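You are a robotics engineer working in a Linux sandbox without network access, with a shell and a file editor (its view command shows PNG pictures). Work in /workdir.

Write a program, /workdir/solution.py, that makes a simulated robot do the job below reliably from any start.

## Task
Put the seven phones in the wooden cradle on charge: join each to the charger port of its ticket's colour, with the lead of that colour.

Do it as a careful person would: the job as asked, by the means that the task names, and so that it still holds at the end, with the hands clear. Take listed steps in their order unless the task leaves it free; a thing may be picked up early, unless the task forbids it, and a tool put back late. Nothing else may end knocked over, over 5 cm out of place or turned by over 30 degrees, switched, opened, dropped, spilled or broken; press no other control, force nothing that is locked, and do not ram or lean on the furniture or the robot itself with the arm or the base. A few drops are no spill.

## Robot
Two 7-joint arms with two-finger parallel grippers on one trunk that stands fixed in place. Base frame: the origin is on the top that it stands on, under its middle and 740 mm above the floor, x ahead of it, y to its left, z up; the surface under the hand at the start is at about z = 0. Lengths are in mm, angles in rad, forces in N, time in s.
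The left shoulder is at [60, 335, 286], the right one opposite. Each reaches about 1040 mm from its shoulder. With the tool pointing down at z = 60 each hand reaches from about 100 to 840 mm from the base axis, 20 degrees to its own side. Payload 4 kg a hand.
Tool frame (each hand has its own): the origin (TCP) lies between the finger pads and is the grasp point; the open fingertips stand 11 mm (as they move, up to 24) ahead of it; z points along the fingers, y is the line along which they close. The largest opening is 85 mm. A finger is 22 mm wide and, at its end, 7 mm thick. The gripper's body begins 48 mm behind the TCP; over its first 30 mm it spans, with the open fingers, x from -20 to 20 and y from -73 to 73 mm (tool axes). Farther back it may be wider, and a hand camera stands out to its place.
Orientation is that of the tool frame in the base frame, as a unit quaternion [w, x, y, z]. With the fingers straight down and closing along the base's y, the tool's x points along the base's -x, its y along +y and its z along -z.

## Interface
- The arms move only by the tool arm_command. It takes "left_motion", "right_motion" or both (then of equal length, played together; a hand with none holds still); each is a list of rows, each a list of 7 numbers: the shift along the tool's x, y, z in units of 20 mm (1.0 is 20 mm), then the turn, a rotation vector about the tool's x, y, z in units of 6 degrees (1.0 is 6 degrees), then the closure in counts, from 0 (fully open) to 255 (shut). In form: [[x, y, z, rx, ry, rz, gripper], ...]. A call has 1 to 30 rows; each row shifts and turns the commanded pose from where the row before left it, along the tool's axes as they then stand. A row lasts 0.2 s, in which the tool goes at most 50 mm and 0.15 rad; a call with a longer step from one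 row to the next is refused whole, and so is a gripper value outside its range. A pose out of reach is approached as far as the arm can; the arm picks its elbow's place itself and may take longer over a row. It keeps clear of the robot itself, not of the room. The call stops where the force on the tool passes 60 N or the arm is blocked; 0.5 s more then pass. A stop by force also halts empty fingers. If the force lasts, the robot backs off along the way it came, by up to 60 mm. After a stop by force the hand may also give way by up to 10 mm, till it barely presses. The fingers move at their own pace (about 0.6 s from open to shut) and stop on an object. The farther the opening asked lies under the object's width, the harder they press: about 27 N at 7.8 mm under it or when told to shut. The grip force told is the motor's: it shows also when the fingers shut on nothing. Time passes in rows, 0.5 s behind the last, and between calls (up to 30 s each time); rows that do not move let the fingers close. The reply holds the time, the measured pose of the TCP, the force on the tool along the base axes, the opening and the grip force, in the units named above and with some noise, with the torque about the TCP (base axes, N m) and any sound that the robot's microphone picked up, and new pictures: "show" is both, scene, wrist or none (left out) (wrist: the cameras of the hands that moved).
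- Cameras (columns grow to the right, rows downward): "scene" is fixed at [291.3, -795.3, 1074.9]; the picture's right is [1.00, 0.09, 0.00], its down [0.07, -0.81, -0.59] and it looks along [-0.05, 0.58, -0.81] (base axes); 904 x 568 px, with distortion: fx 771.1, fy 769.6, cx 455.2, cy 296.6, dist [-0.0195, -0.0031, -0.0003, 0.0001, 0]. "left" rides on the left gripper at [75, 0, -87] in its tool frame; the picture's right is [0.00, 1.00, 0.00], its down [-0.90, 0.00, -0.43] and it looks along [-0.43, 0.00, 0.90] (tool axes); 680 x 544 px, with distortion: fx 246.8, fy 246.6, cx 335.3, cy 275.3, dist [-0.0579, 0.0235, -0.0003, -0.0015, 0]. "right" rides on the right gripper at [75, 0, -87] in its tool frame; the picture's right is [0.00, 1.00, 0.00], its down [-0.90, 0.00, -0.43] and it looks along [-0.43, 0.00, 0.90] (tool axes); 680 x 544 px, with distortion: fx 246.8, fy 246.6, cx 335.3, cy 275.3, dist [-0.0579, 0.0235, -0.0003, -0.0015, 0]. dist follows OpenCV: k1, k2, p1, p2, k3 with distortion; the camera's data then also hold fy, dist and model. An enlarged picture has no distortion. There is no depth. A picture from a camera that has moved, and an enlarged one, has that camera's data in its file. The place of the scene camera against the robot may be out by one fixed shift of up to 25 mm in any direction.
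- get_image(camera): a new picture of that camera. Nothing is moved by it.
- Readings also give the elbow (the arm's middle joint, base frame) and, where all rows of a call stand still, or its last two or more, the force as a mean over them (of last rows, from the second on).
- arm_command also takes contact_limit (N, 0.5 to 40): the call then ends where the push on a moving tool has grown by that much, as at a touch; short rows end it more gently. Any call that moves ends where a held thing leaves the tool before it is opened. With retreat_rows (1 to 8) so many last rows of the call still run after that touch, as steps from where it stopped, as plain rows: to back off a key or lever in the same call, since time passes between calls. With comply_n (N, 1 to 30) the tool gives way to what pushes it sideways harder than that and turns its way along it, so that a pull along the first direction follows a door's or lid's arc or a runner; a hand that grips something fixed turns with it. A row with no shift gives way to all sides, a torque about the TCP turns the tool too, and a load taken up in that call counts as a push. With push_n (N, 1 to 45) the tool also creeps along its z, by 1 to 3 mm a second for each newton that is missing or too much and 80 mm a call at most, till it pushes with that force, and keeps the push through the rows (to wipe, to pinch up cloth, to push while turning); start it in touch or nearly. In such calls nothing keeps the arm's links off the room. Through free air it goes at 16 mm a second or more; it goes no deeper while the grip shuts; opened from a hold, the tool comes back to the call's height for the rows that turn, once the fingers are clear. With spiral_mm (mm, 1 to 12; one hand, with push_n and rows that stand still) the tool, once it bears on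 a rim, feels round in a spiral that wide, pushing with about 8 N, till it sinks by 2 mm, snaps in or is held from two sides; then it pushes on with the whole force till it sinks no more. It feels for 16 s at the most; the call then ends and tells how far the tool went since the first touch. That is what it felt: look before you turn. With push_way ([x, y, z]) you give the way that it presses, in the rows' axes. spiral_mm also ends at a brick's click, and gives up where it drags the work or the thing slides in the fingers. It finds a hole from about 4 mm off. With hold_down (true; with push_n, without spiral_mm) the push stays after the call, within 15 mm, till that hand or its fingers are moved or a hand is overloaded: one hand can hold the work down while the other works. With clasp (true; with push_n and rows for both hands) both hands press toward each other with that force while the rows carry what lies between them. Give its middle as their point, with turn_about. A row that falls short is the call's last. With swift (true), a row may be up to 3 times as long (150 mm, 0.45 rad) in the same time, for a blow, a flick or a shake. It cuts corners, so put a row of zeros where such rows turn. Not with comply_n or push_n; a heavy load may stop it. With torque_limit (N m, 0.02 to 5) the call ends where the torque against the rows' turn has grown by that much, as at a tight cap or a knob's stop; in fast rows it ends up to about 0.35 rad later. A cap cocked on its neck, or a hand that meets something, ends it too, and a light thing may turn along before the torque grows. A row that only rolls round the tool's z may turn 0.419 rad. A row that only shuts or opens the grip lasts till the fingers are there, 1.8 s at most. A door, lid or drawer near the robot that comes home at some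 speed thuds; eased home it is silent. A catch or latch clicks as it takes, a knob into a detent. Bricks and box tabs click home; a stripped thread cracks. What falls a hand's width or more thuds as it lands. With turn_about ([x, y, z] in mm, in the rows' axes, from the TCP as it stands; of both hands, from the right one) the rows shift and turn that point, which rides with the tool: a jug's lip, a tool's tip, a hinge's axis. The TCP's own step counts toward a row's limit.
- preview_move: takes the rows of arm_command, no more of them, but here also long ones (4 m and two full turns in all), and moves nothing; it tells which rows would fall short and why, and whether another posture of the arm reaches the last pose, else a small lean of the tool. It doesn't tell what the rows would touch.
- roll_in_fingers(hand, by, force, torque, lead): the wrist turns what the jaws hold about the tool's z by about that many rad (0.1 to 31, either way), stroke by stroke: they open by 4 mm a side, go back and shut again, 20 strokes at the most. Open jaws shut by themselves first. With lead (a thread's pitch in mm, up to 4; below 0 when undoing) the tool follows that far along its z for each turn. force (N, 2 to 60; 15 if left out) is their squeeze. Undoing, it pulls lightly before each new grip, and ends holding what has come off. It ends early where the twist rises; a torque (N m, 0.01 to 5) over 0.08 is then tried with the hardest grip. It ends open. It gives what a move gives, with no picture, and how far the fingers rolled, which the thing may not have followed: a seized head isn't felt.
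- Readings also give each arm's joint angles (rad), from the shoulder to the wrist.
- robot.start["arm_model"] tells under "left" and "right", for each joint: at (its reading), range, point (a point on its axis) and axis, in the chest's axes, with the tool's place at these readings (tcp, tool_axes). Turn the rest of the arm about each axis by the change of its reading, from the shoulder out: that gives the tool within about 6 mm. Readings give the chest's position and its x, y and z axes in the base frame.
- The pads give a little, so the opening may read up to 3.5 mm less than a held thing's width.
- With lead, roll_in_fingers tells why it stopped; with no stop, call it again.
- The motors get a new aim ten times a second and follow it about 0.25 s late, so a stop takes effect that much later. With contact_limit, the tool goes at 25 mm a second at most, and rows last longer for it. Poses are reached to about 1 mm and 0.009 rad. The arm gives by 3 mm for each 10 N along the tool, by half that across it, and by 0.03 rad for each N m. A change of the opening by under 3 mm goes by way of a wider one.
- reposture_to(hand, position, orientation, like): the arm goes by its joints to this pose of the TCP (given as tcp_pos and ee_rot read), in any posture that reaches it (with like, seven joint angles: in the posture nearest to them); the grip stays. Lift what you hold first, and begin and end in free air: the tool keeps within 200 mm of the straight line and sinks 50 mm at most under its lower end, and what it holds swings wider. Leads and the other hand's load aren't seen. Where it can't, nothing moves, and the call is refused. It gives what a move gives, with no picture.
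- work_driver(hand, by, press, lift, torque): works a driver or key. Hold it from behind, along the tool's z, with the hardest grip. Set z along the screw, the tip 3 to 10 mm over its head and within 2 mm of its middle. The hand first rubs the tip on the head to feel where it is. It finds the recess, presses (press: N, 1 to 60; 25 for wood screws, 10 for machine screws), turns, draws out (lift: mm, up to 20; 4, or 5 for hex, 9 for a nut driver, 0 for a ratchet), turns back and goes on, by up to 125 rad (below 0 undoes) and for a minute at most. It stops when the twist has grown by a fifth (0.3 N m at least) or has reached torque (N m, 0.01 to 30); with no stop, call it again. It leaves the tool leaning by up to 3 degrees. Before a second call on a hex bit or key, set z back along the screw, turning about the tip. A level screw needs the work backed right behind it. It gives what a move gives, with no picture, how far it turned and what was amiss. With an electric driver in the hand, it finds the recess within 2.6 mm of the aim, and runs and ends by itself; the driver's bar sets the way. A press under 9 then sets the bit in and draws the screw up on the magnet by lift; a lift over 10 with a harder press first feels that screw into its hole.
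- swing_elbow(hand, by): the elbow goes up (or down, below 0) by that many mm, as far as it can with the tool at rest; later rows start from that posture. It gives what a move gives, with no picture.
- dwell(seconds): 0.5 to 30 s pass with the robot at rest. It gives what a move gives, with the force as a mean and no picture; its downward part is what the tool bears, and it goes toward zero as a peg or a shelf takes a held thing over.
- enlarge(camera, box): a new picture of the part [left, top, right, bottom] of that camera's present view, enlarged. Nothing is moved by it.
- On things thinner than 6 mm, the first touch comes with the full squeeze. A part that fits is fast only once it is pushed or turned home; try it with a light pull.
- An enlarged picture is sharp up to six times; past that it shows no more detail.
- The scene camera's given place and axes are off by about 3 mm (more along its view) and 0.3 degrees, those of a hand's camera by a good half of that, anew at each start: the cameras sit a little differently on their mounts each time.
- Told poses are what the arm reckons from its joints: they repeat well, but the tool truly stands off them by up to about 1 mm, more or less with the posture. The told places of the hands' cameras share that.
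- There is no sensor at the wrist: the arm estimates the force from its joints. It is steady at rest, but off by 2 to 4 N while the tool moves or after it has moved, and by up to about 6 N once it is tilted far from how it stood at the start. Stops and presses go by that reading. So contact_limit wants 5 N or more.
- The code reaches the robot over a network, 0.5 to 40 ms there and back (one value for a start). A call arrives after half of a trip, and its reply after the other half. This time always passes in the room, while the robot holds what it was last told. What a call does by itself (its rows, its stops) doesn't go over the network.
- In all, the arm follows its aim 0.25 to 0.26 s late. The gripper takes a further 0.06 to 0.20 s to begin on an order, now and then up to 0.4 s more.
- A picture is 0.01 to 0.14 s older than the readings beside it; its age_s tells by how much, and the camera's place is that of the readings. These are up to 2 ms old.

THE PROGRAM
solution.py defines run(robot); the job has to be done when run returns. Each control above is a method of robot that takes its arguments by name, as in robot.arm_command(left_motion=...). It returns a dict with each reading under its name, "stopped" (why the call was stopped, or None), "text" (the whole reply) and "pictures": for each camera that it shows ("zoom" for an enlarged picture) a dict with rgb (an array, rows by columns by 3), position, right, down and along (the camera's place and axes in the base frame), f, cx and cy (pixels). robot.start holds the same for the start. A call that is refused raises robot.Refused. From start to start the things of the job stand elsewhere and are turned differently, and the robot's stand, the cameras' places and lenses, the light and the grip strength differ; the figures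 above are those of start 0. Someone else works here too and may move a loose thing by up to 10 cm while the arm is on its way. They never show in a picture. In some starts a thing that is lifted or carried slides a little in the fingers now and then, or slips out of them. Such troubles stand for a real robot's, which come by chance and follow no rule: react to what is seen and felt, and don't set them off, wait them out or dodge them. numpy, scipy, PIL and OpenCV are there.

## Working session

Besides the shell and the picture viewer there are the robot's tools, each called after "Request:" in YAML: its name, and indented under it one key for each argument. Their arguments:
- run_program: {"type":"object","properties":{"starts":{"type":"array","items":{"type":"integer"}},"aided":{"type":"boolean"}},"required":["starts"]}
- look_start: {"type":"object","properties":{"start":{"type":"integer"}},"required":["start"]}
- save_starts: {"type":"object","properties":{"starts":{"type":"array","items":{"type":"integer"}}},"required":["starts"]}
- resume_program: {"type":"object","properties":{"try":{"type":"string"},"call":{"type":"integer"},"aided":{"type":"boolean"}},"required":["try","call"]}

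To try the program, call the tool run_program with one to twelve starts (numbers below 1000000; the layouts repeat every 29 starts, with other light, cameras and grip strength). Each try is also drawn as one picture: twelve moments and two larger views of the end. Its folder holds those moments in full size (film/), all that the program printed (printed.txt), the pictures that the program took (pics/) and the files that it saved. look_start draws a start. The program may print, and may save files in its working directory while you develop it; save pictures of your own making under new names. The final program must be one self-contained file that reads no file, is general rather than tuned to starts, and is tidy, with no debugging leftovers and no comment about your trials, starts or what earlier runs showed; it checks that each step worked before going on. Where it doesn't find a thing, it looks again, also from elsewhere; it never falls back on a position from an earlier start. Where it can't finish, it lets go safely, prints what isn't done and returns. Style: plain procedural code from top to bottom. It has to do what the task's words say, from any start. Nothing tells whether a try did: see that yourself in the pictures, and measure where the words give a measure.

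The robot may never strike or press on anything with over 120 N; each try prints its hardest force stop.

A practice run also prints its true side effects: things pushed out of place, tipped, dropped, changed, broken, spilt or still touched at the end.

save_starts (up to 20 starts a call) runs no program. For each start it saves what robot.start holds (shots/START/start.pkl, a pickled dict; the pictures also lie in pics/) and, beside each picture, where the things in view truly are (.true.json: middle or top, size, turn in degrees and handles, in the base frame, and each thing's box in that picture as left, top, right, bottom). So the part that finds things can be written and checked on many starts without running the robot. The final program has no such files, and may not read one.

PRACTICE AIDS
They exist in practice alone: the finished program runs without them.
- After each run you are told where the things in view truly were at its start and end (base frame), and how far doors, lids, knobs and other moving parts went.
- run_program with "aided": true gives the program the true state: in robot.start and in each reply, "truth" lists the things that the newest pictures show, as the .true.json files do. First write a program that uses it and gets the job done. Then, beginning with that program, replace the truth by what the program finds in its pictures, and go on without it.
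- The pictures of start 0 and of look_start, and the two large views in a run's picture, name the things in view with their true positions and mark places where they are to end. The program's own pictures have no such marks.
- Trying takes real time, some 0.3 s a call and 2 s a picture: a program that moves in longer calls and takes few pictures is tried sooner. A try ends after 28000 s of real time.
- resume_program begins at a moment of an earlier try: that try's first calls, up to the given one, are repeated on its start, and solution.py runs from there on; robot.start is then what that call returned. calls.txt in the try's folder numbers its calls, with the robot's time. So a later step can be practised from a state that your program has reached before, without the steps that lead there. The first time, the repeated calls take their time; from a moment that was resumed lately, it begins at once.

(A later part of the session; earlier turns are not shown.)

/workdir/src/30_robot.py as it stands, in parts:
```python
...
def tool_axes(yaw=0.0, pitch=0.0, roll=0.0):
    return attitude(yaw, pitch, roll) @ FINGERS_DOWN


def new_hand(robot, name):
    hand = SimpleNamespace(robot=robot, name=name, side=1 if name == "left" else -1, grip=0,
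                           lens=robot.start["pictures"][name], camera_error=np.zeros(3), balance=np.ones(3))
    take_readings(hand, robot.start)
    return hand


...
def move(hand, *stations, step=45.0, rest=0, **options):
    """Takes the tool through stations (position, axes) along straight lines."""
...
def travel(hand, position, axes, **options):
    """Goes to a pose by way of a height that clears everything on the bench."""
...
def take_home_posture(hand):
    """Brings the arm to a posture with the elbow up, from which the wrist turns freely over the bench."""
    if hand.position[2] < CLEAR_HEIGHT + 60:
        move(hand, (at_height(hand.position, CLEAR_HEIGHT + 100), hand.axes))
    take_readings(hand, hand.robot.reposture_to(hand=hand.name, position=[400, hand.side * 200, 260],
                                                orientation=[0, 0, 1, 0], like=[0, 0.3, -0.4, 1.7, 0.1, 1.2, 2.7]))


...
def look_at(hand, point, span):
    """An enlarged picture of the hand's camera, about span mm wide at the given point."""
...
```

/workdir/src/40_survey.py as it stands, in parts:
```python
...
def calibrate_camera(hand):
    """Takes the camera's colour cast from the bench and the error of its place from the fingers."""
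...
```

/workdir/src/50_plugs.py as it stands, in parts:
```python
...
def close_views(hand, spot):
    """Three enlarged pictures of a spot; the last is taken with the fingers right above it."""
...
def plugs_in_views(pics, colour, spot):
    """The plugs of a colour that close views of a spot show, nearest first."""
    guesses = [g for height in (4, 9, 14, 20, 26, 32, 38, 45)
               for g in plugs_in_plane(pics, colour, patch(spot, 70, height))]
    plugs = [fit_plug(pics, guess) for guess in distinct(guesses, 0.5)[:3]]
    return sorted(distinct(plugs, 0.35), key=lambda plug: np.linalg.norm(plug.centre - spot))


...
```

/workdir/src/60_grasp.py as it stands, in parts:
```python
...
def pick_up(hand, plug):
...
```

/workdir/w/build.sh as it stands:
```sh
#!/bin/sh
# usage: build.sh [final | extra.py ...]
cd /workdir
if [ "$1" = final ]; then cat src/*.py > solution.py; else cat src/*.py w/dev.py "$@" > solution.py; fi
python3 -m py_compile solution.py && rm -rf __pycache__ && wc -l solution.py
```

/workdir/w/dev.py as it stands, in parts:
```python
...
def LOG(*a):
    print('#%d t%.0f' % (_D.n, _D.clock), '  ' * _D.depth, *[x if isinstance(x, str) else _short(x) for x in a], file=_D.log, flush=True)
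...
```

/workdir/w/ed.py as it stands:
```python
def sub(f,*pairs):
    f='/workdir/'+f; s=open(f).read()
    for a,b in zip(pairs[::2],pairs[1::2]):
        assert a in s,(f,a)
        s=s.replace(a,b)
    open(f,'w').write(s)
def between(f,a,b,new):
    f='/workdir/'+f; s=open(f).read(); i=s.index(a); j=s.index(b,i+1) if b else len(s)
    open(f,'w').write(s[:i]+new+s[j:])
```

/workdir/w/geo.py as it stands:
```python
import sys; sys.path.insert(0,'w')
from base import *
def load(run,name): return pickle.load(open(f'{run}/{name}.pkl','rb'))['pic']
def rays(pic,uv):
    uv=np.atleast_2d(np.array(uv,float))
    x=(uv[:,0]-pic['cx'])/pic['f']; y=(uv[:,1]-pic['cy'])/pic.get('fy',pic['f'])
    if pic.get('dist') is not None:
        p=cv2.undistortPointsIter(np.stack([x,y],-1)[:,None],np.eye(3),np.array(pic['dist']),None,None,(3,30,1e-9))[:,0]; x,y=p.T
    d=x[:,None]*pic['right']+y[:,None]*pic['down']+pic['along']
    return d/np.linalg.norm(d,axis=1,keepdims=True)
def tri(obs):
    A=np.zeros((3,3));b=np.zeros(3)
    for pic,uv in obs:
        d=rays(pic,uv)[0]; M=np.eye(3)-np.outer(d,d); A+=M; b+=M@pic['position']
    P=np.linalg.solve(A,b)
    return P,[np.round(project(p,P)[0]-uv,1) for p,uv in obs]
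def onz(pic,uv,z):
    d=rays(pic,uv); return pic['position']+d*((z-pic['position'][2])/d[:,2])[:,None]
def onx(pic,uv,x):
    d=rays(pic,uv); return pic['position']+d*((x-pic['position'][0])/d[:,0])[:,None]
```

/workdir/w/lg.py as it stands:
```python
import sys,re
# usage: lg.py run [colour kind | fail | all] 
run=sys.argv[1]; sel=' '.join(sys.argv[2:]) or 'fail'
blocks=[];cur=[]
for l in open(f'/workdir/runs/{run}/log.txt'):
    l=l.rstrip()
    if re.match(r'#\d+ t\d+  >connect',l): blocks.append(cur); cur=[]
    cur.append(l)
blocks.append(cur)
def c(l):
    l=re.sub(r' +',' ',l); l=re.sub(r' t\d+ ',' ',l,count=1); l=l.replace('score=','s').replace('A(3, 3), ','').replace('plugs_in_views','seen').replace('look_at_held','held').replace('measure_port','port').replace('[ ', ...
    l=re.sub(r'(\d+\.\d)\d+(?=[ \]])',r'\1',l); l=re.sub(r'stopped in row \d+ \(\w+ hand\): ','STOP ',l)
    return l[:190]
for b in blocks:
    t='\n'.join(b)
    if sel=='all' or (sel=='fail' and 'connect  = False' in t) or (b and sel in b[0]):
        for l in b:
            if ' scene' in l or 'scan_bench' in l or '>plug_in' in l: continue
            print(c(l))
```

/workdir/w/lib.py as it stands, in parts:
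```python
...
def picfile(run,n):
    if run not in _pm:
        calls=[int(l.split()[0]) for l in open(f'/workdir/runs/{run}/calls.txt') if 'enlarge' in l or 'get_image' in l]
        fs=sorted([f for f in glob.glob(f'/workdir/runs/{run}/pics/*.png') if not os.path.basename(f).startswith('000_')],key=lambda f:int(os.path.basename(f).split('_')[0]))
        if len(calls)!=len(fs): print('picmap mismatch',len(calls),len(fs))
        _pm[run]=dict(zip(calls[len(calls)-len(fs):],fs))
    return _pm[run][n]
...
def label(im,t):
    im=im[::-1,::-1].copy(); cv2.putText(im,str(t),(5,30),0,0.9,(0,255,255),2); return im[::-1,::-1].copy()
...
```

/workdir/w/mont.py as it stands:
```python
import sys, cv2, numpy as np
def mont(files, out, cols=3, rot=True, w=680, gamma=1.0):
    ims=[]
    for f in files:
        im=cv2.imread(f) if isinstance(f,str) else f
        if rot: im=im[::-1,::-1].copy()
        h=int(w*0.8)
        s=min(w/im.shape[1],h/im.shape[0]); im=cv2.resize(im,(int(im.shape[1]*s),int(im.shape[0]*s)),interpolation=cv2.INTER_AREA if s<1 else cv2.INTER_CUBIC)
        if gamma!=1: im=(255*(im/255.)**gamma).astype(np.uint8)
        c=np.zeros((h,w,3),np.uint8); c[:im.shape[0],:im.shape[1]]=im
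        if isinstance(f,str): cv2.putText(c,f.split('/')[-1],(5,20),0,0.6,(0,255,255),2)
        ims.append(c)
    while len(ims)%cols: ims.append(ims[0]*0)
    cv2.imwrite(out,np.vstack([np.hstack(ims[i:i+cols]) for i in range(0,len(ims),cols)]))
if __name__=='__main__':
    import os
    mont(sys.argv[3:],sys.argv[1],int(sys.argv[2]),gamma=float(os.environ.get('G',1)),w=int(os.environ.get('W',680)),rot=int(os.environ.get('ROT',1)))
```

View /workdir/w/m.png

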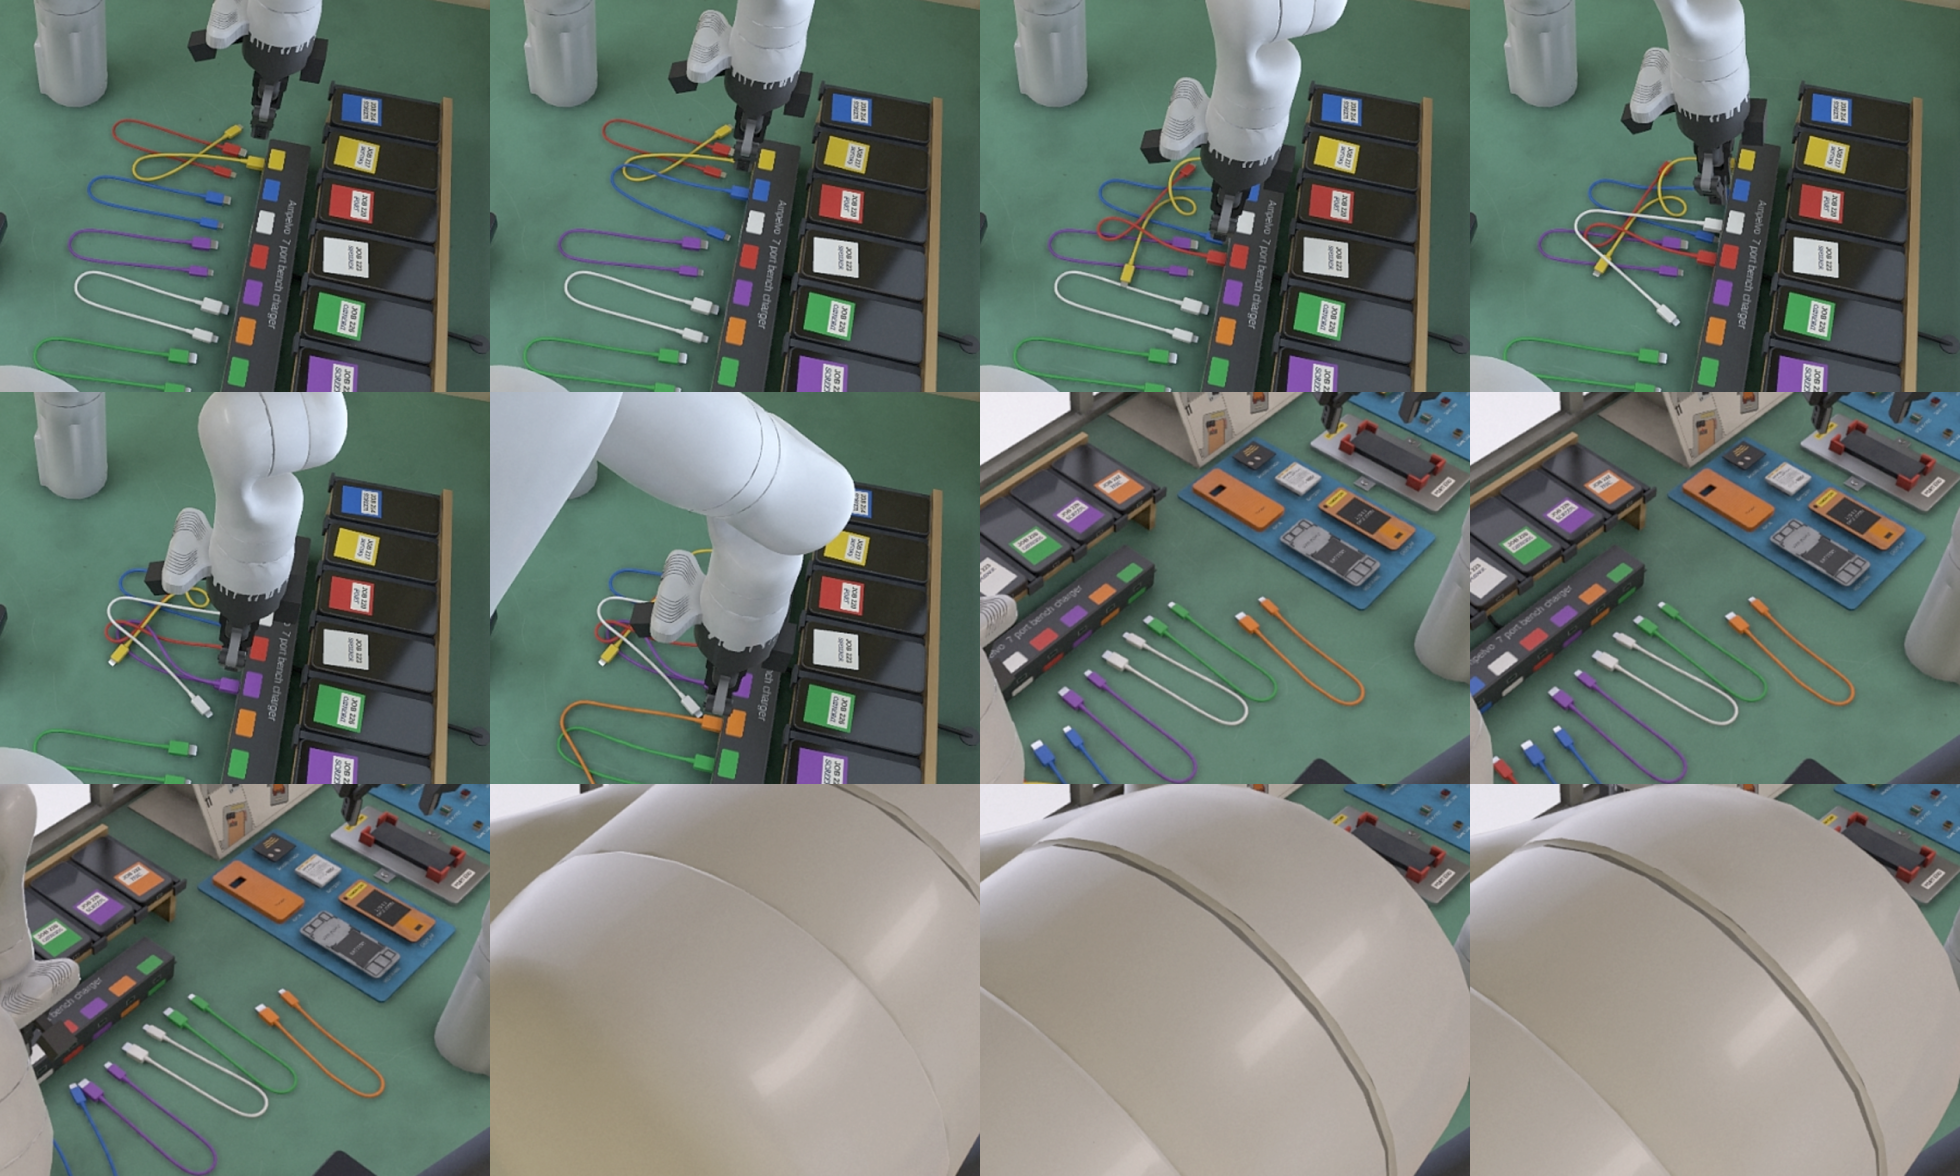

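```bash
cd /workdir
cat > w/x2.py <<'E'
def _run(robot):
    L, R = [new_hand(robot, n) for n in ("left", "right")]
    for h in (L, R): take_home_posture(h)
    calibrate_camera(L)
    job = SimpleNamespace(hands=[L, R])
    spot = np.array([348., 281, 4])
    p = [p for p in plugs_in_views(close_views(L, spot), 'yellow', spot) if p.kind == 'wide'][0]
    travel(R, np.array([260., 20, 130]), tool_axes(1.5, 0.9))
    held = pick_up(L, p)
    def pic(): look_at(R, np.array([270., 280, 90]), 480); LOG('exp', L.position)
    for z in (70, 110, 150, 200, 260):
        move(L, (np.array([330., 281, z]), tool_axes()), step=20, rest=3); pic()
    for x, z in ((330, 150), (330, 100), (330, 47)):
        move(L, (np.array([x, 281., z]), tool_axes()), step=20, rest=3); pic()
    for yaw, pitch, roll in ((0, -0.5, 0), (0, 0, 0.5), (0, 0, -0.5)):
        move(L, (np.array([330., 281, 150]), tool_axes(yaw, pitch, roll)), step=20, rest=3); pic()
    move(L, (np.array([330., 281, 47]), tool_axes()), step=20, rest=3); pic()
E
w/build.sh w/x2.py
```

```text
845 solution.py
```

Request:
run_program:
  starts: [3]

```text
start 3: the program ran to its end; ended at 47 s after 39 calls; force stops 0; side effects: charge lead yellow a is still touched; picture: runs/014_start3/film.png
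truly, at the start (base frame, mm): blue charging lead middle [217.0, 124.0, 2.0]; blue wide plug middle [315.0, 125.0, 4.0], turned -101.0 degrees; blue narrow plug middle [306.0, 86.0, 4.0], turned -101.0 degrees; yellow charging lead middle [255.0, 251.0, 2.0]; yellow wide plug middle [348.0, 281.0, 4.0], turned -84.0 degrees; yellow narrow plug middle [351.0, 241.0, 4.0], turned -84.0 degrees; red charging lead middle [234.0, 190.0, 2.0]; red wide plug middle [331.0, 201.0, 4.0], turned -95.0 degrees; red narrow plug middle [326.0, 161.0, 4.0], turned -95.0 degrees; white charging lead middle [255.0, -62.0, 2.0]; white wide plug middle [346.0, -27.0, 4.0], turned -81.0 degrees; white narrow plug middle [351.0, -67.0, 4.0], turned -81.0 degrees; green charging lead middle [250.0, -120.0, 2.0]; green wide plug middle [347.0, -102.0, 4.0], turned -90.0 degrees; green narrow plug middle [343.0, -142.0, 4.0], turned -92.0 degrees; purple charging lead middle [250.0, 30.0, 2.0]
truly, at the end (base frame, mm): blue charging lead middle [217.0, 124.0, 2.0]; blue wide plug middle [315.0, 125.0, 4.0], turned -101.0 degrees; blue narrow plug middle [306.0, 86.0, 4.0], turned -101.0 degrees; yellow charging lead middle [235.0, 265.0, 9.0]; yellow wide plug middle [333.0, 280.0, 27.0], turned -90.0 degrees; yellow narrow plug middle [325.0, 234.0, 4.0], turned -94.0 degrees; red charging lead middle [234.0, 190.0, 2.0]; red wide plug middle [331.0, 201.0, 4.0], turned -95.0 degrees; red narrow plug middle [326.0, 161.0, 4.0], turned -95.0 degrees; white charging lead middle [255.0, -62.0, 2.0]; white wide plug middle [346.0, -27.0, 4.0], turned -81.0 degrees; white narrow plug middle [351.0, -67.0, 4.0], turned -81.0 degrees; green charging lead middle [250.0, -120.0, 2.0];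 green wide plug middle [347.0, -102.0, 4.0], turned -90.0 degrees; green narrow plug middle [343.0, -142.0, 4.0], turned -92.0 degrees; purple charging lead middle [250.0, 30.0, 2.0]
```

```bash
cd /workdir; cat > w/ex.py <<'E'
from lib import *
run=sys.argv[1]; cols=int(sys.argv[2]) if len(sys.argv)>2 else 4
L=[label(cv2.imread(picfile(run,int(l.split()[0][1:]))),l.split('exp')[1].strip()[:30]) for l in open(f'/workdir/runs/{run}/log.txt') if ' exp ' in l]
mont(L,'/workdir/w/m.png',cols,w=1800//cols,gamma=0.8)
E
python3 w/ex.py 014_start3
```

```text
(no output)
```

View /workdir/w/m.png

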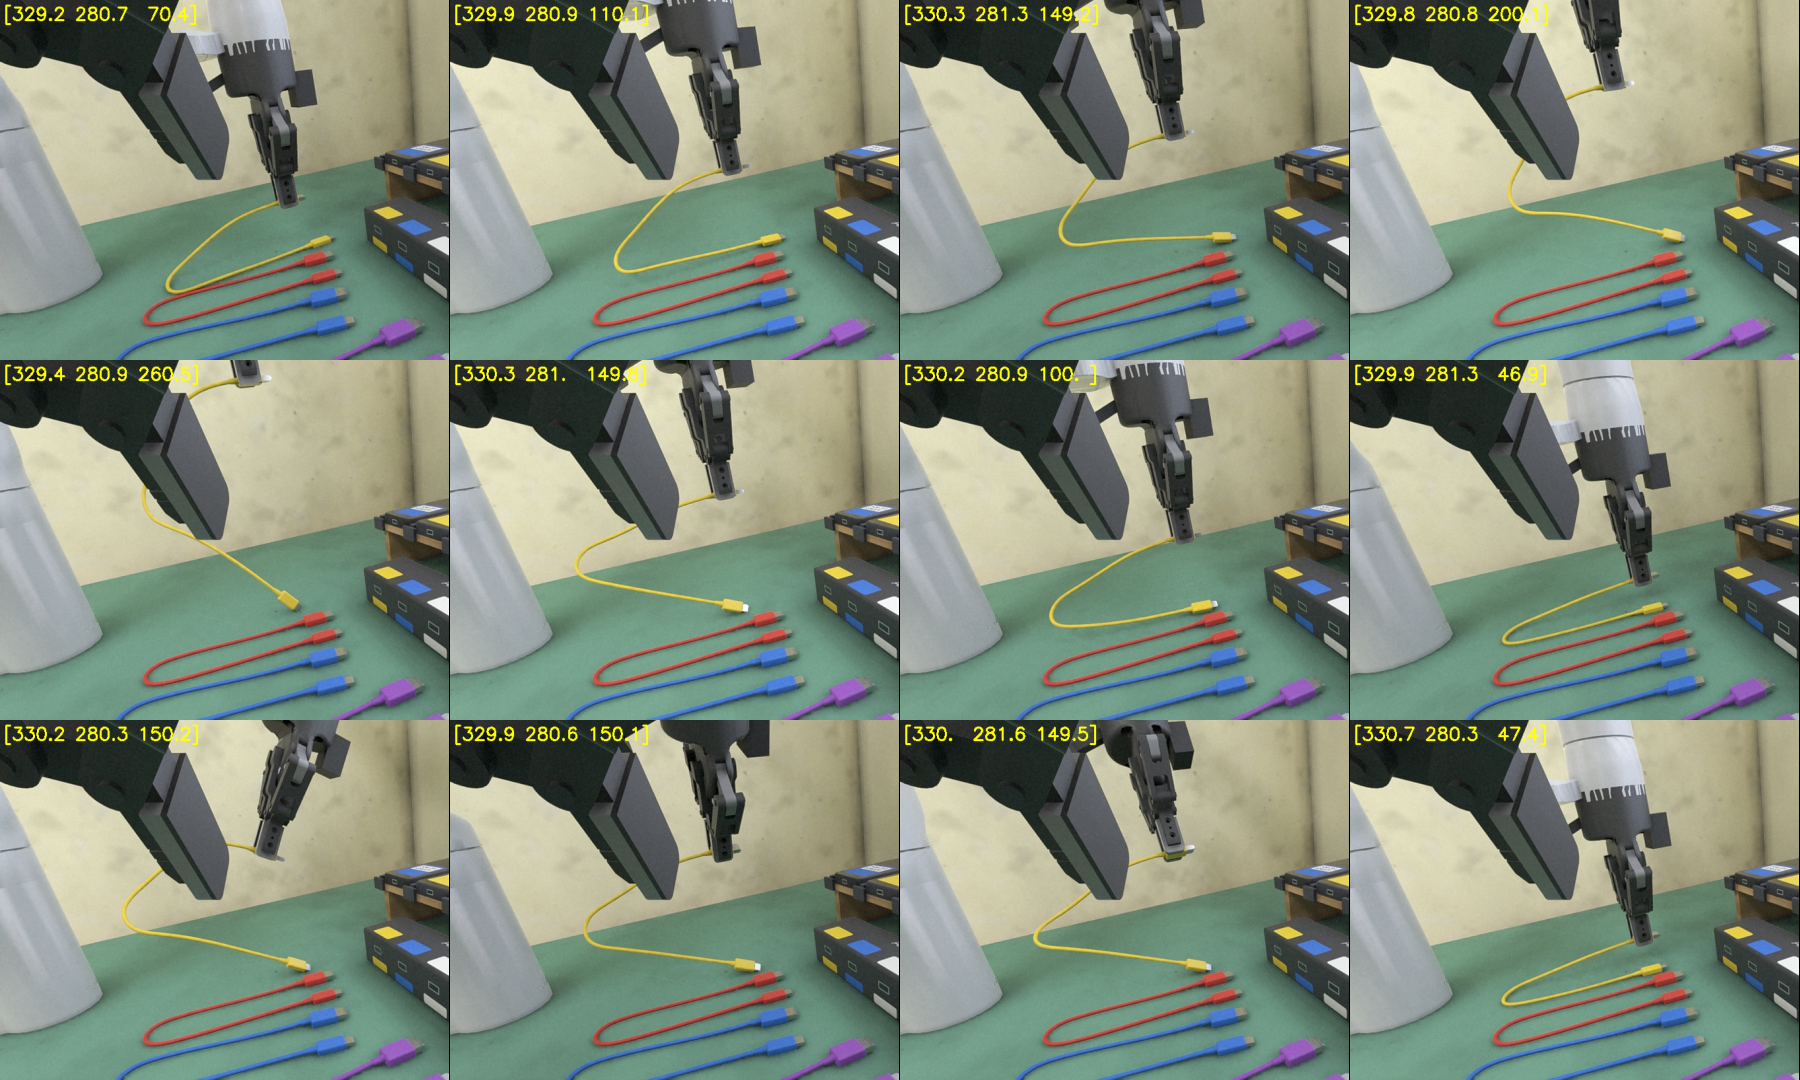

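```bash
cd /workdir; ls; ls src w; wc -l src/*
```

```text
pics
runs
shots
solution.py
src
start0
w
src:
00_head.py
20_pictures.py
30_robot.py
40_survey.py
50_plugs.py
60_grasp.py
70_insert.py
90_run.py

w:
arm.py
base.py
build.sh
dev.py
ed.py
ex.py
geo.py
lg.py
lib.py
m.png
mont.py
sc.py
sheet0.jpg
sheet18.jpg
sheet27.jpg
sheet9.jpg
t1.py
t10.py
t10b.py
t2.py
t3.py
t4.py
t5.py
t6.py
t7.py
t8.py
t9.py
top0.jpg
top15.jpg
x1.py
x2.py
   31 src/00_head.py
  183 src/20_pictures.py
  107 src/30_robot.py
  144 src/40_survey.py
  166 src/50_plugs.py
   25 src/60_grasp.py
   56 src/70_insert.py
   34 src/90_run.py
  746 total
```

```bash
cd /workdir; cat src/00_head.py src/20_pictures.py src/30_robot.py
```

```text
"""Joins seven phones to the charger ports of their tickets' colours, each with the lead of that colour."""
import itertools
from types import SimpleNamespace

import cv2
import numpy as np
from scipy.ndimage import gaussian_filter1d
from scipy.spatial.transform import Rotation

COLOURS = ("red", "orange", "yellow", "green", "blue", "purple", "white")
# Middle hue, hue spread (degrees) and least saturation of each colour.
HUES = {"red": (-2, 16, 0.38), "orange": (26, 12, 0.42), "yellow": (54, 16, 0.4),
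        "green": (122, 20, 0.47), "blue": (224, 17, 0.42), "purple": (278, 30, 0.3)}
BENCH_RGB = np.array([76.0, 111.0, 93.5])
BENCH = len(COLOURS) + 1

# Lengths are in mm. A plug has a coloured body (length, width, height) with a metal tip ahead of it.
BODY = {"wide": np.array([23.0, 16.0, 8.0]), "narrow": np.array([23.0, 12.5, 6.0])}
TIP = {"wide": 9.0, "narrow": 6.5}
ROUNDING = 1.6
CABLE = 3.6
# The rows of ports: pitch, height, light frame (width, height), and the colour marks on top
# (height, distance behind the port, least and greatest area).
ROWS = {"wide": SimpleNamespace(pitch=50.0, height=26.0, frame=(13.8, 6.2), top=40.5, behind=12.5, area=(380, 850)),
        "narrow": SimpleNamespace(pitch=75.0, height=72.3, frame=(10.4, 4.6), top=79.0, behind=25.0, area=(900, 3000))}

FINGERS_DOWN = np.diag([-1.0, 1.0, -1.0])
FINGERTIP = 23.9
CAMERA = np.array([75.0, 0.0, -87.5])
CLEAR_HEIGHT = 120.0
X, Y, Z = np.eye(3)


# ---------------------------------------------------------------- geometry

def attitude(yaw=0.0, pitch=0.0, roll=0.0):
    """Axes of a plug or port: x points ahead, z up; a positive pitch raises the nose."""
    return Rotation.from_euler("ZYX", [yaw, -pitch, roll]).as_matrix()


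def angles_of(axes):
    yaw, dip, roll = Rotation.from_matrix(axes).as_euler("ZYX")
    return yaw, -dip, roll


def wrapped(angle, period=2 * np.pi):
    return (angle + period / 2) % period - period / 2


def project(pic, points):
    rel = np.asarray(points, float) - pic["position"]
    depth = np.maximum(rel @ pic["along"], 1.0)
    x, y = rel @ pic["right"] / depth, rel @ pic["down"] / depth
    if pic.get("dist") is not None:
        k1, k2, p1, p2, k3 = pic["dist"]
        r2 = x * x + y * y
        gain = 1 + r2 * (k1 + r2 * (k2 + r2 * k3))
        x, y = (x * gain + 2 * p1 * x * y + p2 * (r2 + 2 * x * x),
                y * gain + 2 * p2 * x * y + p1 * (r2 + 2 * y * y))
    return np.stack([pic["cx"] + pic["f"] * x, pic["cy"] + pic.get("fy", pic["f"]) * y], -1)


def sample(image, pixels, smooth=True, outside=0):
    """Values of an image at an array of (column, row) places."""
    flat = np.asarray(pixels, np.float32).reshape(-1, 2)
    count = len(flat)
    table = np.resize(flat, (count // 512 + 1, 512, 2))
    values = cv2.remap(image, table, None, cv2.INTER_LINEAR if smooth else cv2.INTER_NEAREST,
                       borderValue=outside)
    return values.reshape(-1, *image.shape[2:])[:count].reshape(*np.shape(pixels)[:-1], *image.shape[2:])


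def grid(origin, first, second, first_steps, second_steps):
    """Points of a plane: rows run along the first axis, columns along the second."""
    return (np.asarray(origin, float) + np.asarray(first_steps)[:, None, None] * np.asarray(first)
            + np.asarray(second_steps)[None, :, None] * np.asarray(second))


def pixels_per_mm(pic, point):
    return pic["f"] / max((point - pic["position"]) @ pic["along"], 1.0)


# ---------------------------------------------------------------- colours

def bench_colour(rgb):
    """Middle colour of the green bench top in a picture, or None if little of it shows."""
    small = rgb[::4, ::4].astype(np.float32) / 255
    hue, saturation, value = cv2.split(cv2.cvtColor(small, cv2.COLOR_RGB2HSV))
    bench = (hue > 120) & (hue < 185) & (saturation > 0.2) & (saturation < 0.48) & (value > 0.18)
    return np.median(small[bench], 0) if bench.mean() > 0.04 else None


def chroma(rgb, colour):
    return rgb[..., 1] - rgb[..., 2] if colour == "green" else np.ptp(rgb, axis=2)


def add_colours(pic, balance):
    """Adds to a picture its colour-balanced channels and what each pixel shows: a lead colour, BENCH or 0."""
    rgb = cv2.GaussianBlur(pic["rgb"].astype(np.float32) / 255, (0, 0), 0.7) * balance.astype(np.float32)
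    hue, saturation, value = cv2.split(cv2.cvtColor(rgb, cv2.COLOR_RGB2HSV))
    bench = bench_colour(pic["rgb"])
    level = (bench * balance).max() if bench is not None else 0.42
    labels = BENCH * ((hue > 120) & (hue < 185) & (saturation > 0.15) & (value > 0.3 * level)).astype(np.uint8)
    for number, colour in enumerate(COLOURS, 1):
        if colour == "white":
            labels[(saturation < 0.2) & (value > min(1.3 * level, 0.84))] = number
        else:
            middle, spread, least = HUES[colour]
            near = np.abs(wrapped(hue - middle, 360)) < spread
            vivid = (saturation > least) | (chroma(rgb, colour) > 0.42 * level)
            labels[near & vivid & (value > 0.4 * level)] = number
    pic.update(balanced=rgb, grey=rgb.mean(2), hue=hue, labels=labels)


def colour_strength(pic, colour):
    """An image that is bright where the picture has the given lead colour."""
    rgb = pic["balanced"]
    if colour == "white":
        return rgb.min(2)
    middle, spread, _ = HUES[colour]
    excess = np.maximum(np.abs(wrapped(pic["hue"] - middle, 360)) - spread, 0)
    return (np.maximum(chroma(rgb, colour), 0) * np.exp(-(excess / 10) ** 2)).astype(np.float32)


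# ---------------------------------------------------------------- fitting known shapes to pictures

def edge_offsets(image, pixels, normals, reach, line):
    """Along each normal: where the image falls most steeply, or with line, where a thin bright line lies."""
    steps = np.arange(-np.ceil(reach) - 4, np.ceil(reach) + 4.1, 0.5)
    along = normals[:, ::-1] * [1, -1]
    profiles = np.mean([sample(image, (pixels + k * along)[:, None] + steps[:, None] * normals[:, None],
                               outside=np.nan) for k in (-1.5, 0, 1.5)], 0)
    response = np.nan_to_num(-gaussian_filter1d(profiles, 3.2 if line else 2.0, order=2 if line else 1))
    inside = np.abs(steps) <= reach
    best = np.argmax(response * inside * (1 - 0.5 * (steps / reach) ** 2), 1).clip(1, len(steps) - 2)
    before, peak, after = (response[np.arange(len(best)), best + k] for k in (-1, 0, 1))
    is_peak = (peak >= before) & (peak >= after) & (peak > 0)
    shift = 0.25 * (after - before) / np.maximum(2 * peak - before - after, 1e-9)
    return steps[best] + shift * is_peak, peak * is_peak


def fit_shape(views, outline, centre, axes, spread, reaches, line=False):
    """Moves a rigid shape until its outline lies on the edges in the (picture, image) views.

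    spread tells how far the first guess may be off: three shifts and three turns in its own axes.
    Returns the centre, the axes and the share of the outline that lies on an edge.
    """
    def placed(x):
        return centre + axes @ x[:3], axes @ Rotation.from_rotvec(x[3:]).as_matrix()

    def misses(x):
        c, a = placed(x)
        return np.concatenate([((project(pic, c + points @ a.T) - goals) * normals).sum(1)
                               for pic, points, goals, normals in matches])

    x, spread, share = np.zeros(6), np.asarray(spread, float), 0.0
    for reach in reaches:
        matches, weights = [], []
        c, a = placed(x)
        for pic, image in views:
            points, normals = outline(pic, c, a)
            pixels = project(pic, c + points @ a.T)
            offsets, strength = edge_offsets(image, pixels, normals, max(reach * pixels_per_mm(pic, c), 2), line)
            matches.append((pic, points, pixels + offsets[:, None] * normals, normals))
            weights.append(np.clip(strength / max(np.percentile(strength, 70), 1e-4) * 2 - 0.3, 0, 1))
        weights = np.concatenate(weights)
        tolerance = max(0.3 * reach * pixels_per_mm(views[0][0], c), 0.8)
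        for _ in range(3):
            miss = misses(x)
            slopes = np.stack([(misses(x + 1e-3 * step) - miss) / 1e-3 for step in np.diag(spread)], 1)
            trust = weights / (1 + (miss / tolerance) ** 2) * 40 / len(miss)
            x -= spread * np.linalg.solve(slopes.T @ (slopes * trust[:, None]) + np.eye(6),
                                          slopes.T @ (trust * miss) + x / spread)
        near = max(0.4 * pixels_per_mm(views[0][0], c), 1.2)
        share = np.mean((weights > 0.1) * np.exp(-(misses(x) / near) ** 2))
    return *placed(x), share


def stroke_outline(strokes, spacing):
    """Outline of straight strokes, each a start, an end and a direction toward its darker side."""
    points, sides = [], []
    for start, end, side in strokes:
        count = int(np.linalg.norm(np.subtract(end, start)) / spacing) + 2
        points.append(np.linspace(start, end, count))
        sides.append(np.tile(side, (count, 1)))
    runs = np.concatenate([np.gradient(p, axis=0) for p in points])
    points, sides = np.concatenate(points), np.concatenate(sides)

    def outline(pic, centre, axes):
        here, ahead, beside = (project(pic, centre + (points + 0.1 * d) @ axes.T) for d in (0, runs, sides))
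        normals = (ahead - here)[:, ::-1] * [1, -1]
        normals *= np.sign(((beside - here) * normals).sum(1))[:, None]
        return points, normals / np.linalg.norm(normals, axis=1)[:, None]
    return outline


def best_shift(pic, image, outline, centre, axes, first, second, line=False):
    """The sum of one of the first and one of the second shifts that best puts an outline on the image's edges."""
    points, normals = outline(pic, centre, axes)
    points = centre + points @ axes.T
    pixels, scale = project(pic, points), pixels_per_mm(pic, centre)
    soft = cv2.GaussianBlur(image, (0, 0), max(0.15 * scale, 0.7))
    gap = max((0.8 if line else 0.4) * scale, 1.8) * normals
    one, two = (project(pic, points + shifts[:, None]) - pixels for shifts in (first, second))
    moved = pixels + one[:, None] + two[None]
    inner, outer = sample(soft, moved - gap), sample(soft, moved + gap)
    contrast = sample(soft, moved) - np.maximum(inner, outer) if line else inner - outer
    scores = np.clip(contrast, -0.02, 0.06).mean(2) / 0.06
    i, j = np.unravel_index(np.argmax(scores), scores.shape)
    return first[i] + second[j], scores[i, j]


def steps_along(direction, reach, step):
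    return np.arange(-reach, reach + 0.01, step)[:, None] * direction


# ---------------------------------------------------------------- moving and looking

def tool_axes(yaw=0.0, pitch=0.0, roll=0.0):
    return attitude(yaw, pitch, roll) @ FINGERS_DOWN


def new_hand(robot, name):
    hand = SimpleNamespace(robot=robot, name=name, side=1 if name == "left" else -1, grip=0,
                           lens=robot.start["pictures"][name], camera_error=np.zeros(3), balance=np.ones(3))
    take_readings(hand, robot.start)
    return hand


def take_readings(hand, reply):
    w, x, y, z = reply[hand.name + "_ee_rot"]
    hand.axes = Rotation.from_quat([x, y, z, w]).as_matrix()
    hand.position = np.array(reply[hand.name + "_tcp_pos"], float)
    hand.force = np.array(reply[hand.name + "_force"], float)
    hand.joints = reply[hand.name + "_joint angles"]
    hand.width = reply[hand.name + "_grip_width"]


def play(hand, rows, **options):
    """Plays rows in as many calls as they need, up to a stop; returns the last reply."""
    for first in range(0, len(rows), 30):
        reply = hand.robot.arm_command(**{hand.name + "_motion": rows[first:first + 30]}, **options)
        take_readings(hand, reply)
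        if reply["stopped"]:
            break
    return reply


def still_rows(hand, count):
    return [[0, 0, 0, 0, 0, 0, hand.grip]] * count


def move(hand, *stations, step=45.0, rest=0, **options):
    """Takes the tool through stations (position, axes) along straight lines."""
    rows, position, axes = [], hand.position, hand.axes
    for goal, goal_axes in stations:
        turn = Rotation.from_matrix(axes.T @ goal_axes).as_rotvec()
        count = int(max(np.linalg.norm(goal - position) / step, np.linalg.norm(turn) / 0.13)) + 1
        for k in range(count):
            shift = (goal - position) / count @ axes @ Rotation.from_rotvec(turn * k / count).as_matrix()
            rows.append([*(shift / 20).tolist(), *(np.degrees(turn) / count / 6).tolist(), hand.grip])
        position, axes = goal, goal_axes
    return play(hand, rows + still_rows(hand, rest), **options)


def shift(hand, by, **options):
    return move(hand, (hand.position + by, hand.axes), **options)


def set_opening(hand, width):
    """Chooses the opening for the rows to come."""
    hand.grip = int(round(np.clip(255 * (1 - width / 85), 0, 255)))


def work_fingers(hand, width):
    set_opening(hand, width)
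    play(hand, still_rows(hand, 3))


def at_height(position, height):
    return np.array([position[0], position[1], height], float)


def travel(hand, position, axes, **options):
    """Goes to a pose by way of a height that clears everything on the bench."""
    stations = [(np.asarray(position, float), axes)]
    if position[2] < CLEAR_HEIGHT:
        stations.insert(0, (at_height(position, CLEAR_HEIGHT), axes))
    if hand.position[2] < CLEAR_HEIGHT - 5:
        stations.insert(0, (at_height(hand.position, CLEAR_HEIGHT), hand.axes))
    return move(hand, *stations, **options)


def take_home_posture(hand):
    """Brings the arm to a posture with the elbow up, from which the wrist turns freely over the bench."""
    if hand.position[2] < CLEAR_HEIGHT + 60:
        move(hand, (at_height(hand.position, CLEAR_HEIGHT + 100), hand.axes))
    take_readings(hand, hand.robot.reposture_to(hand=hand.name, position=[400, hand.side * 200, 260],
                                                orientation=[0, 0, 1, 0], like=[0, 0.3, -0.4, 1.7, 0.1, 1.2, 2.7]))


def prepared(hand, pic):
    pic["position"] = pic["position"] - hand.axes @ hand.camera_error
    add_colours(pic, hand.balance)
    return pic


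def look(hand):
    return prepared(hand, hand.robot.get_image(camera=hand.name)["pictures"][hand.name])


def look_at(hand, point, span):
    """An enlarged picture of the hand's camera, about span mm wide at the given point."""
    x, y, z = hand.axes.T
    view = dict(hand.lens, position=hand.position + hand.axes @ (CAMERA - hand.camera_error),
                right=y, down=-0.903 * x - 0.43 * z, along=0.903 * z - 0.43 * x)
    whole = np.array(hand.lens["rgb"].shape[1::-1])
    size = whole * min(span * pixels_per_mm(view, point) / whole[0], 1)
    corner = np.clip(project(view, point) - size / 2, 0, whole - size)
    box = [int(v) for v in (*corner, *(corner + size))]
    return prepared(hand, hand.robot.enlarge(camera=hand.name, box=box)["pictures"]["zoom"])
```

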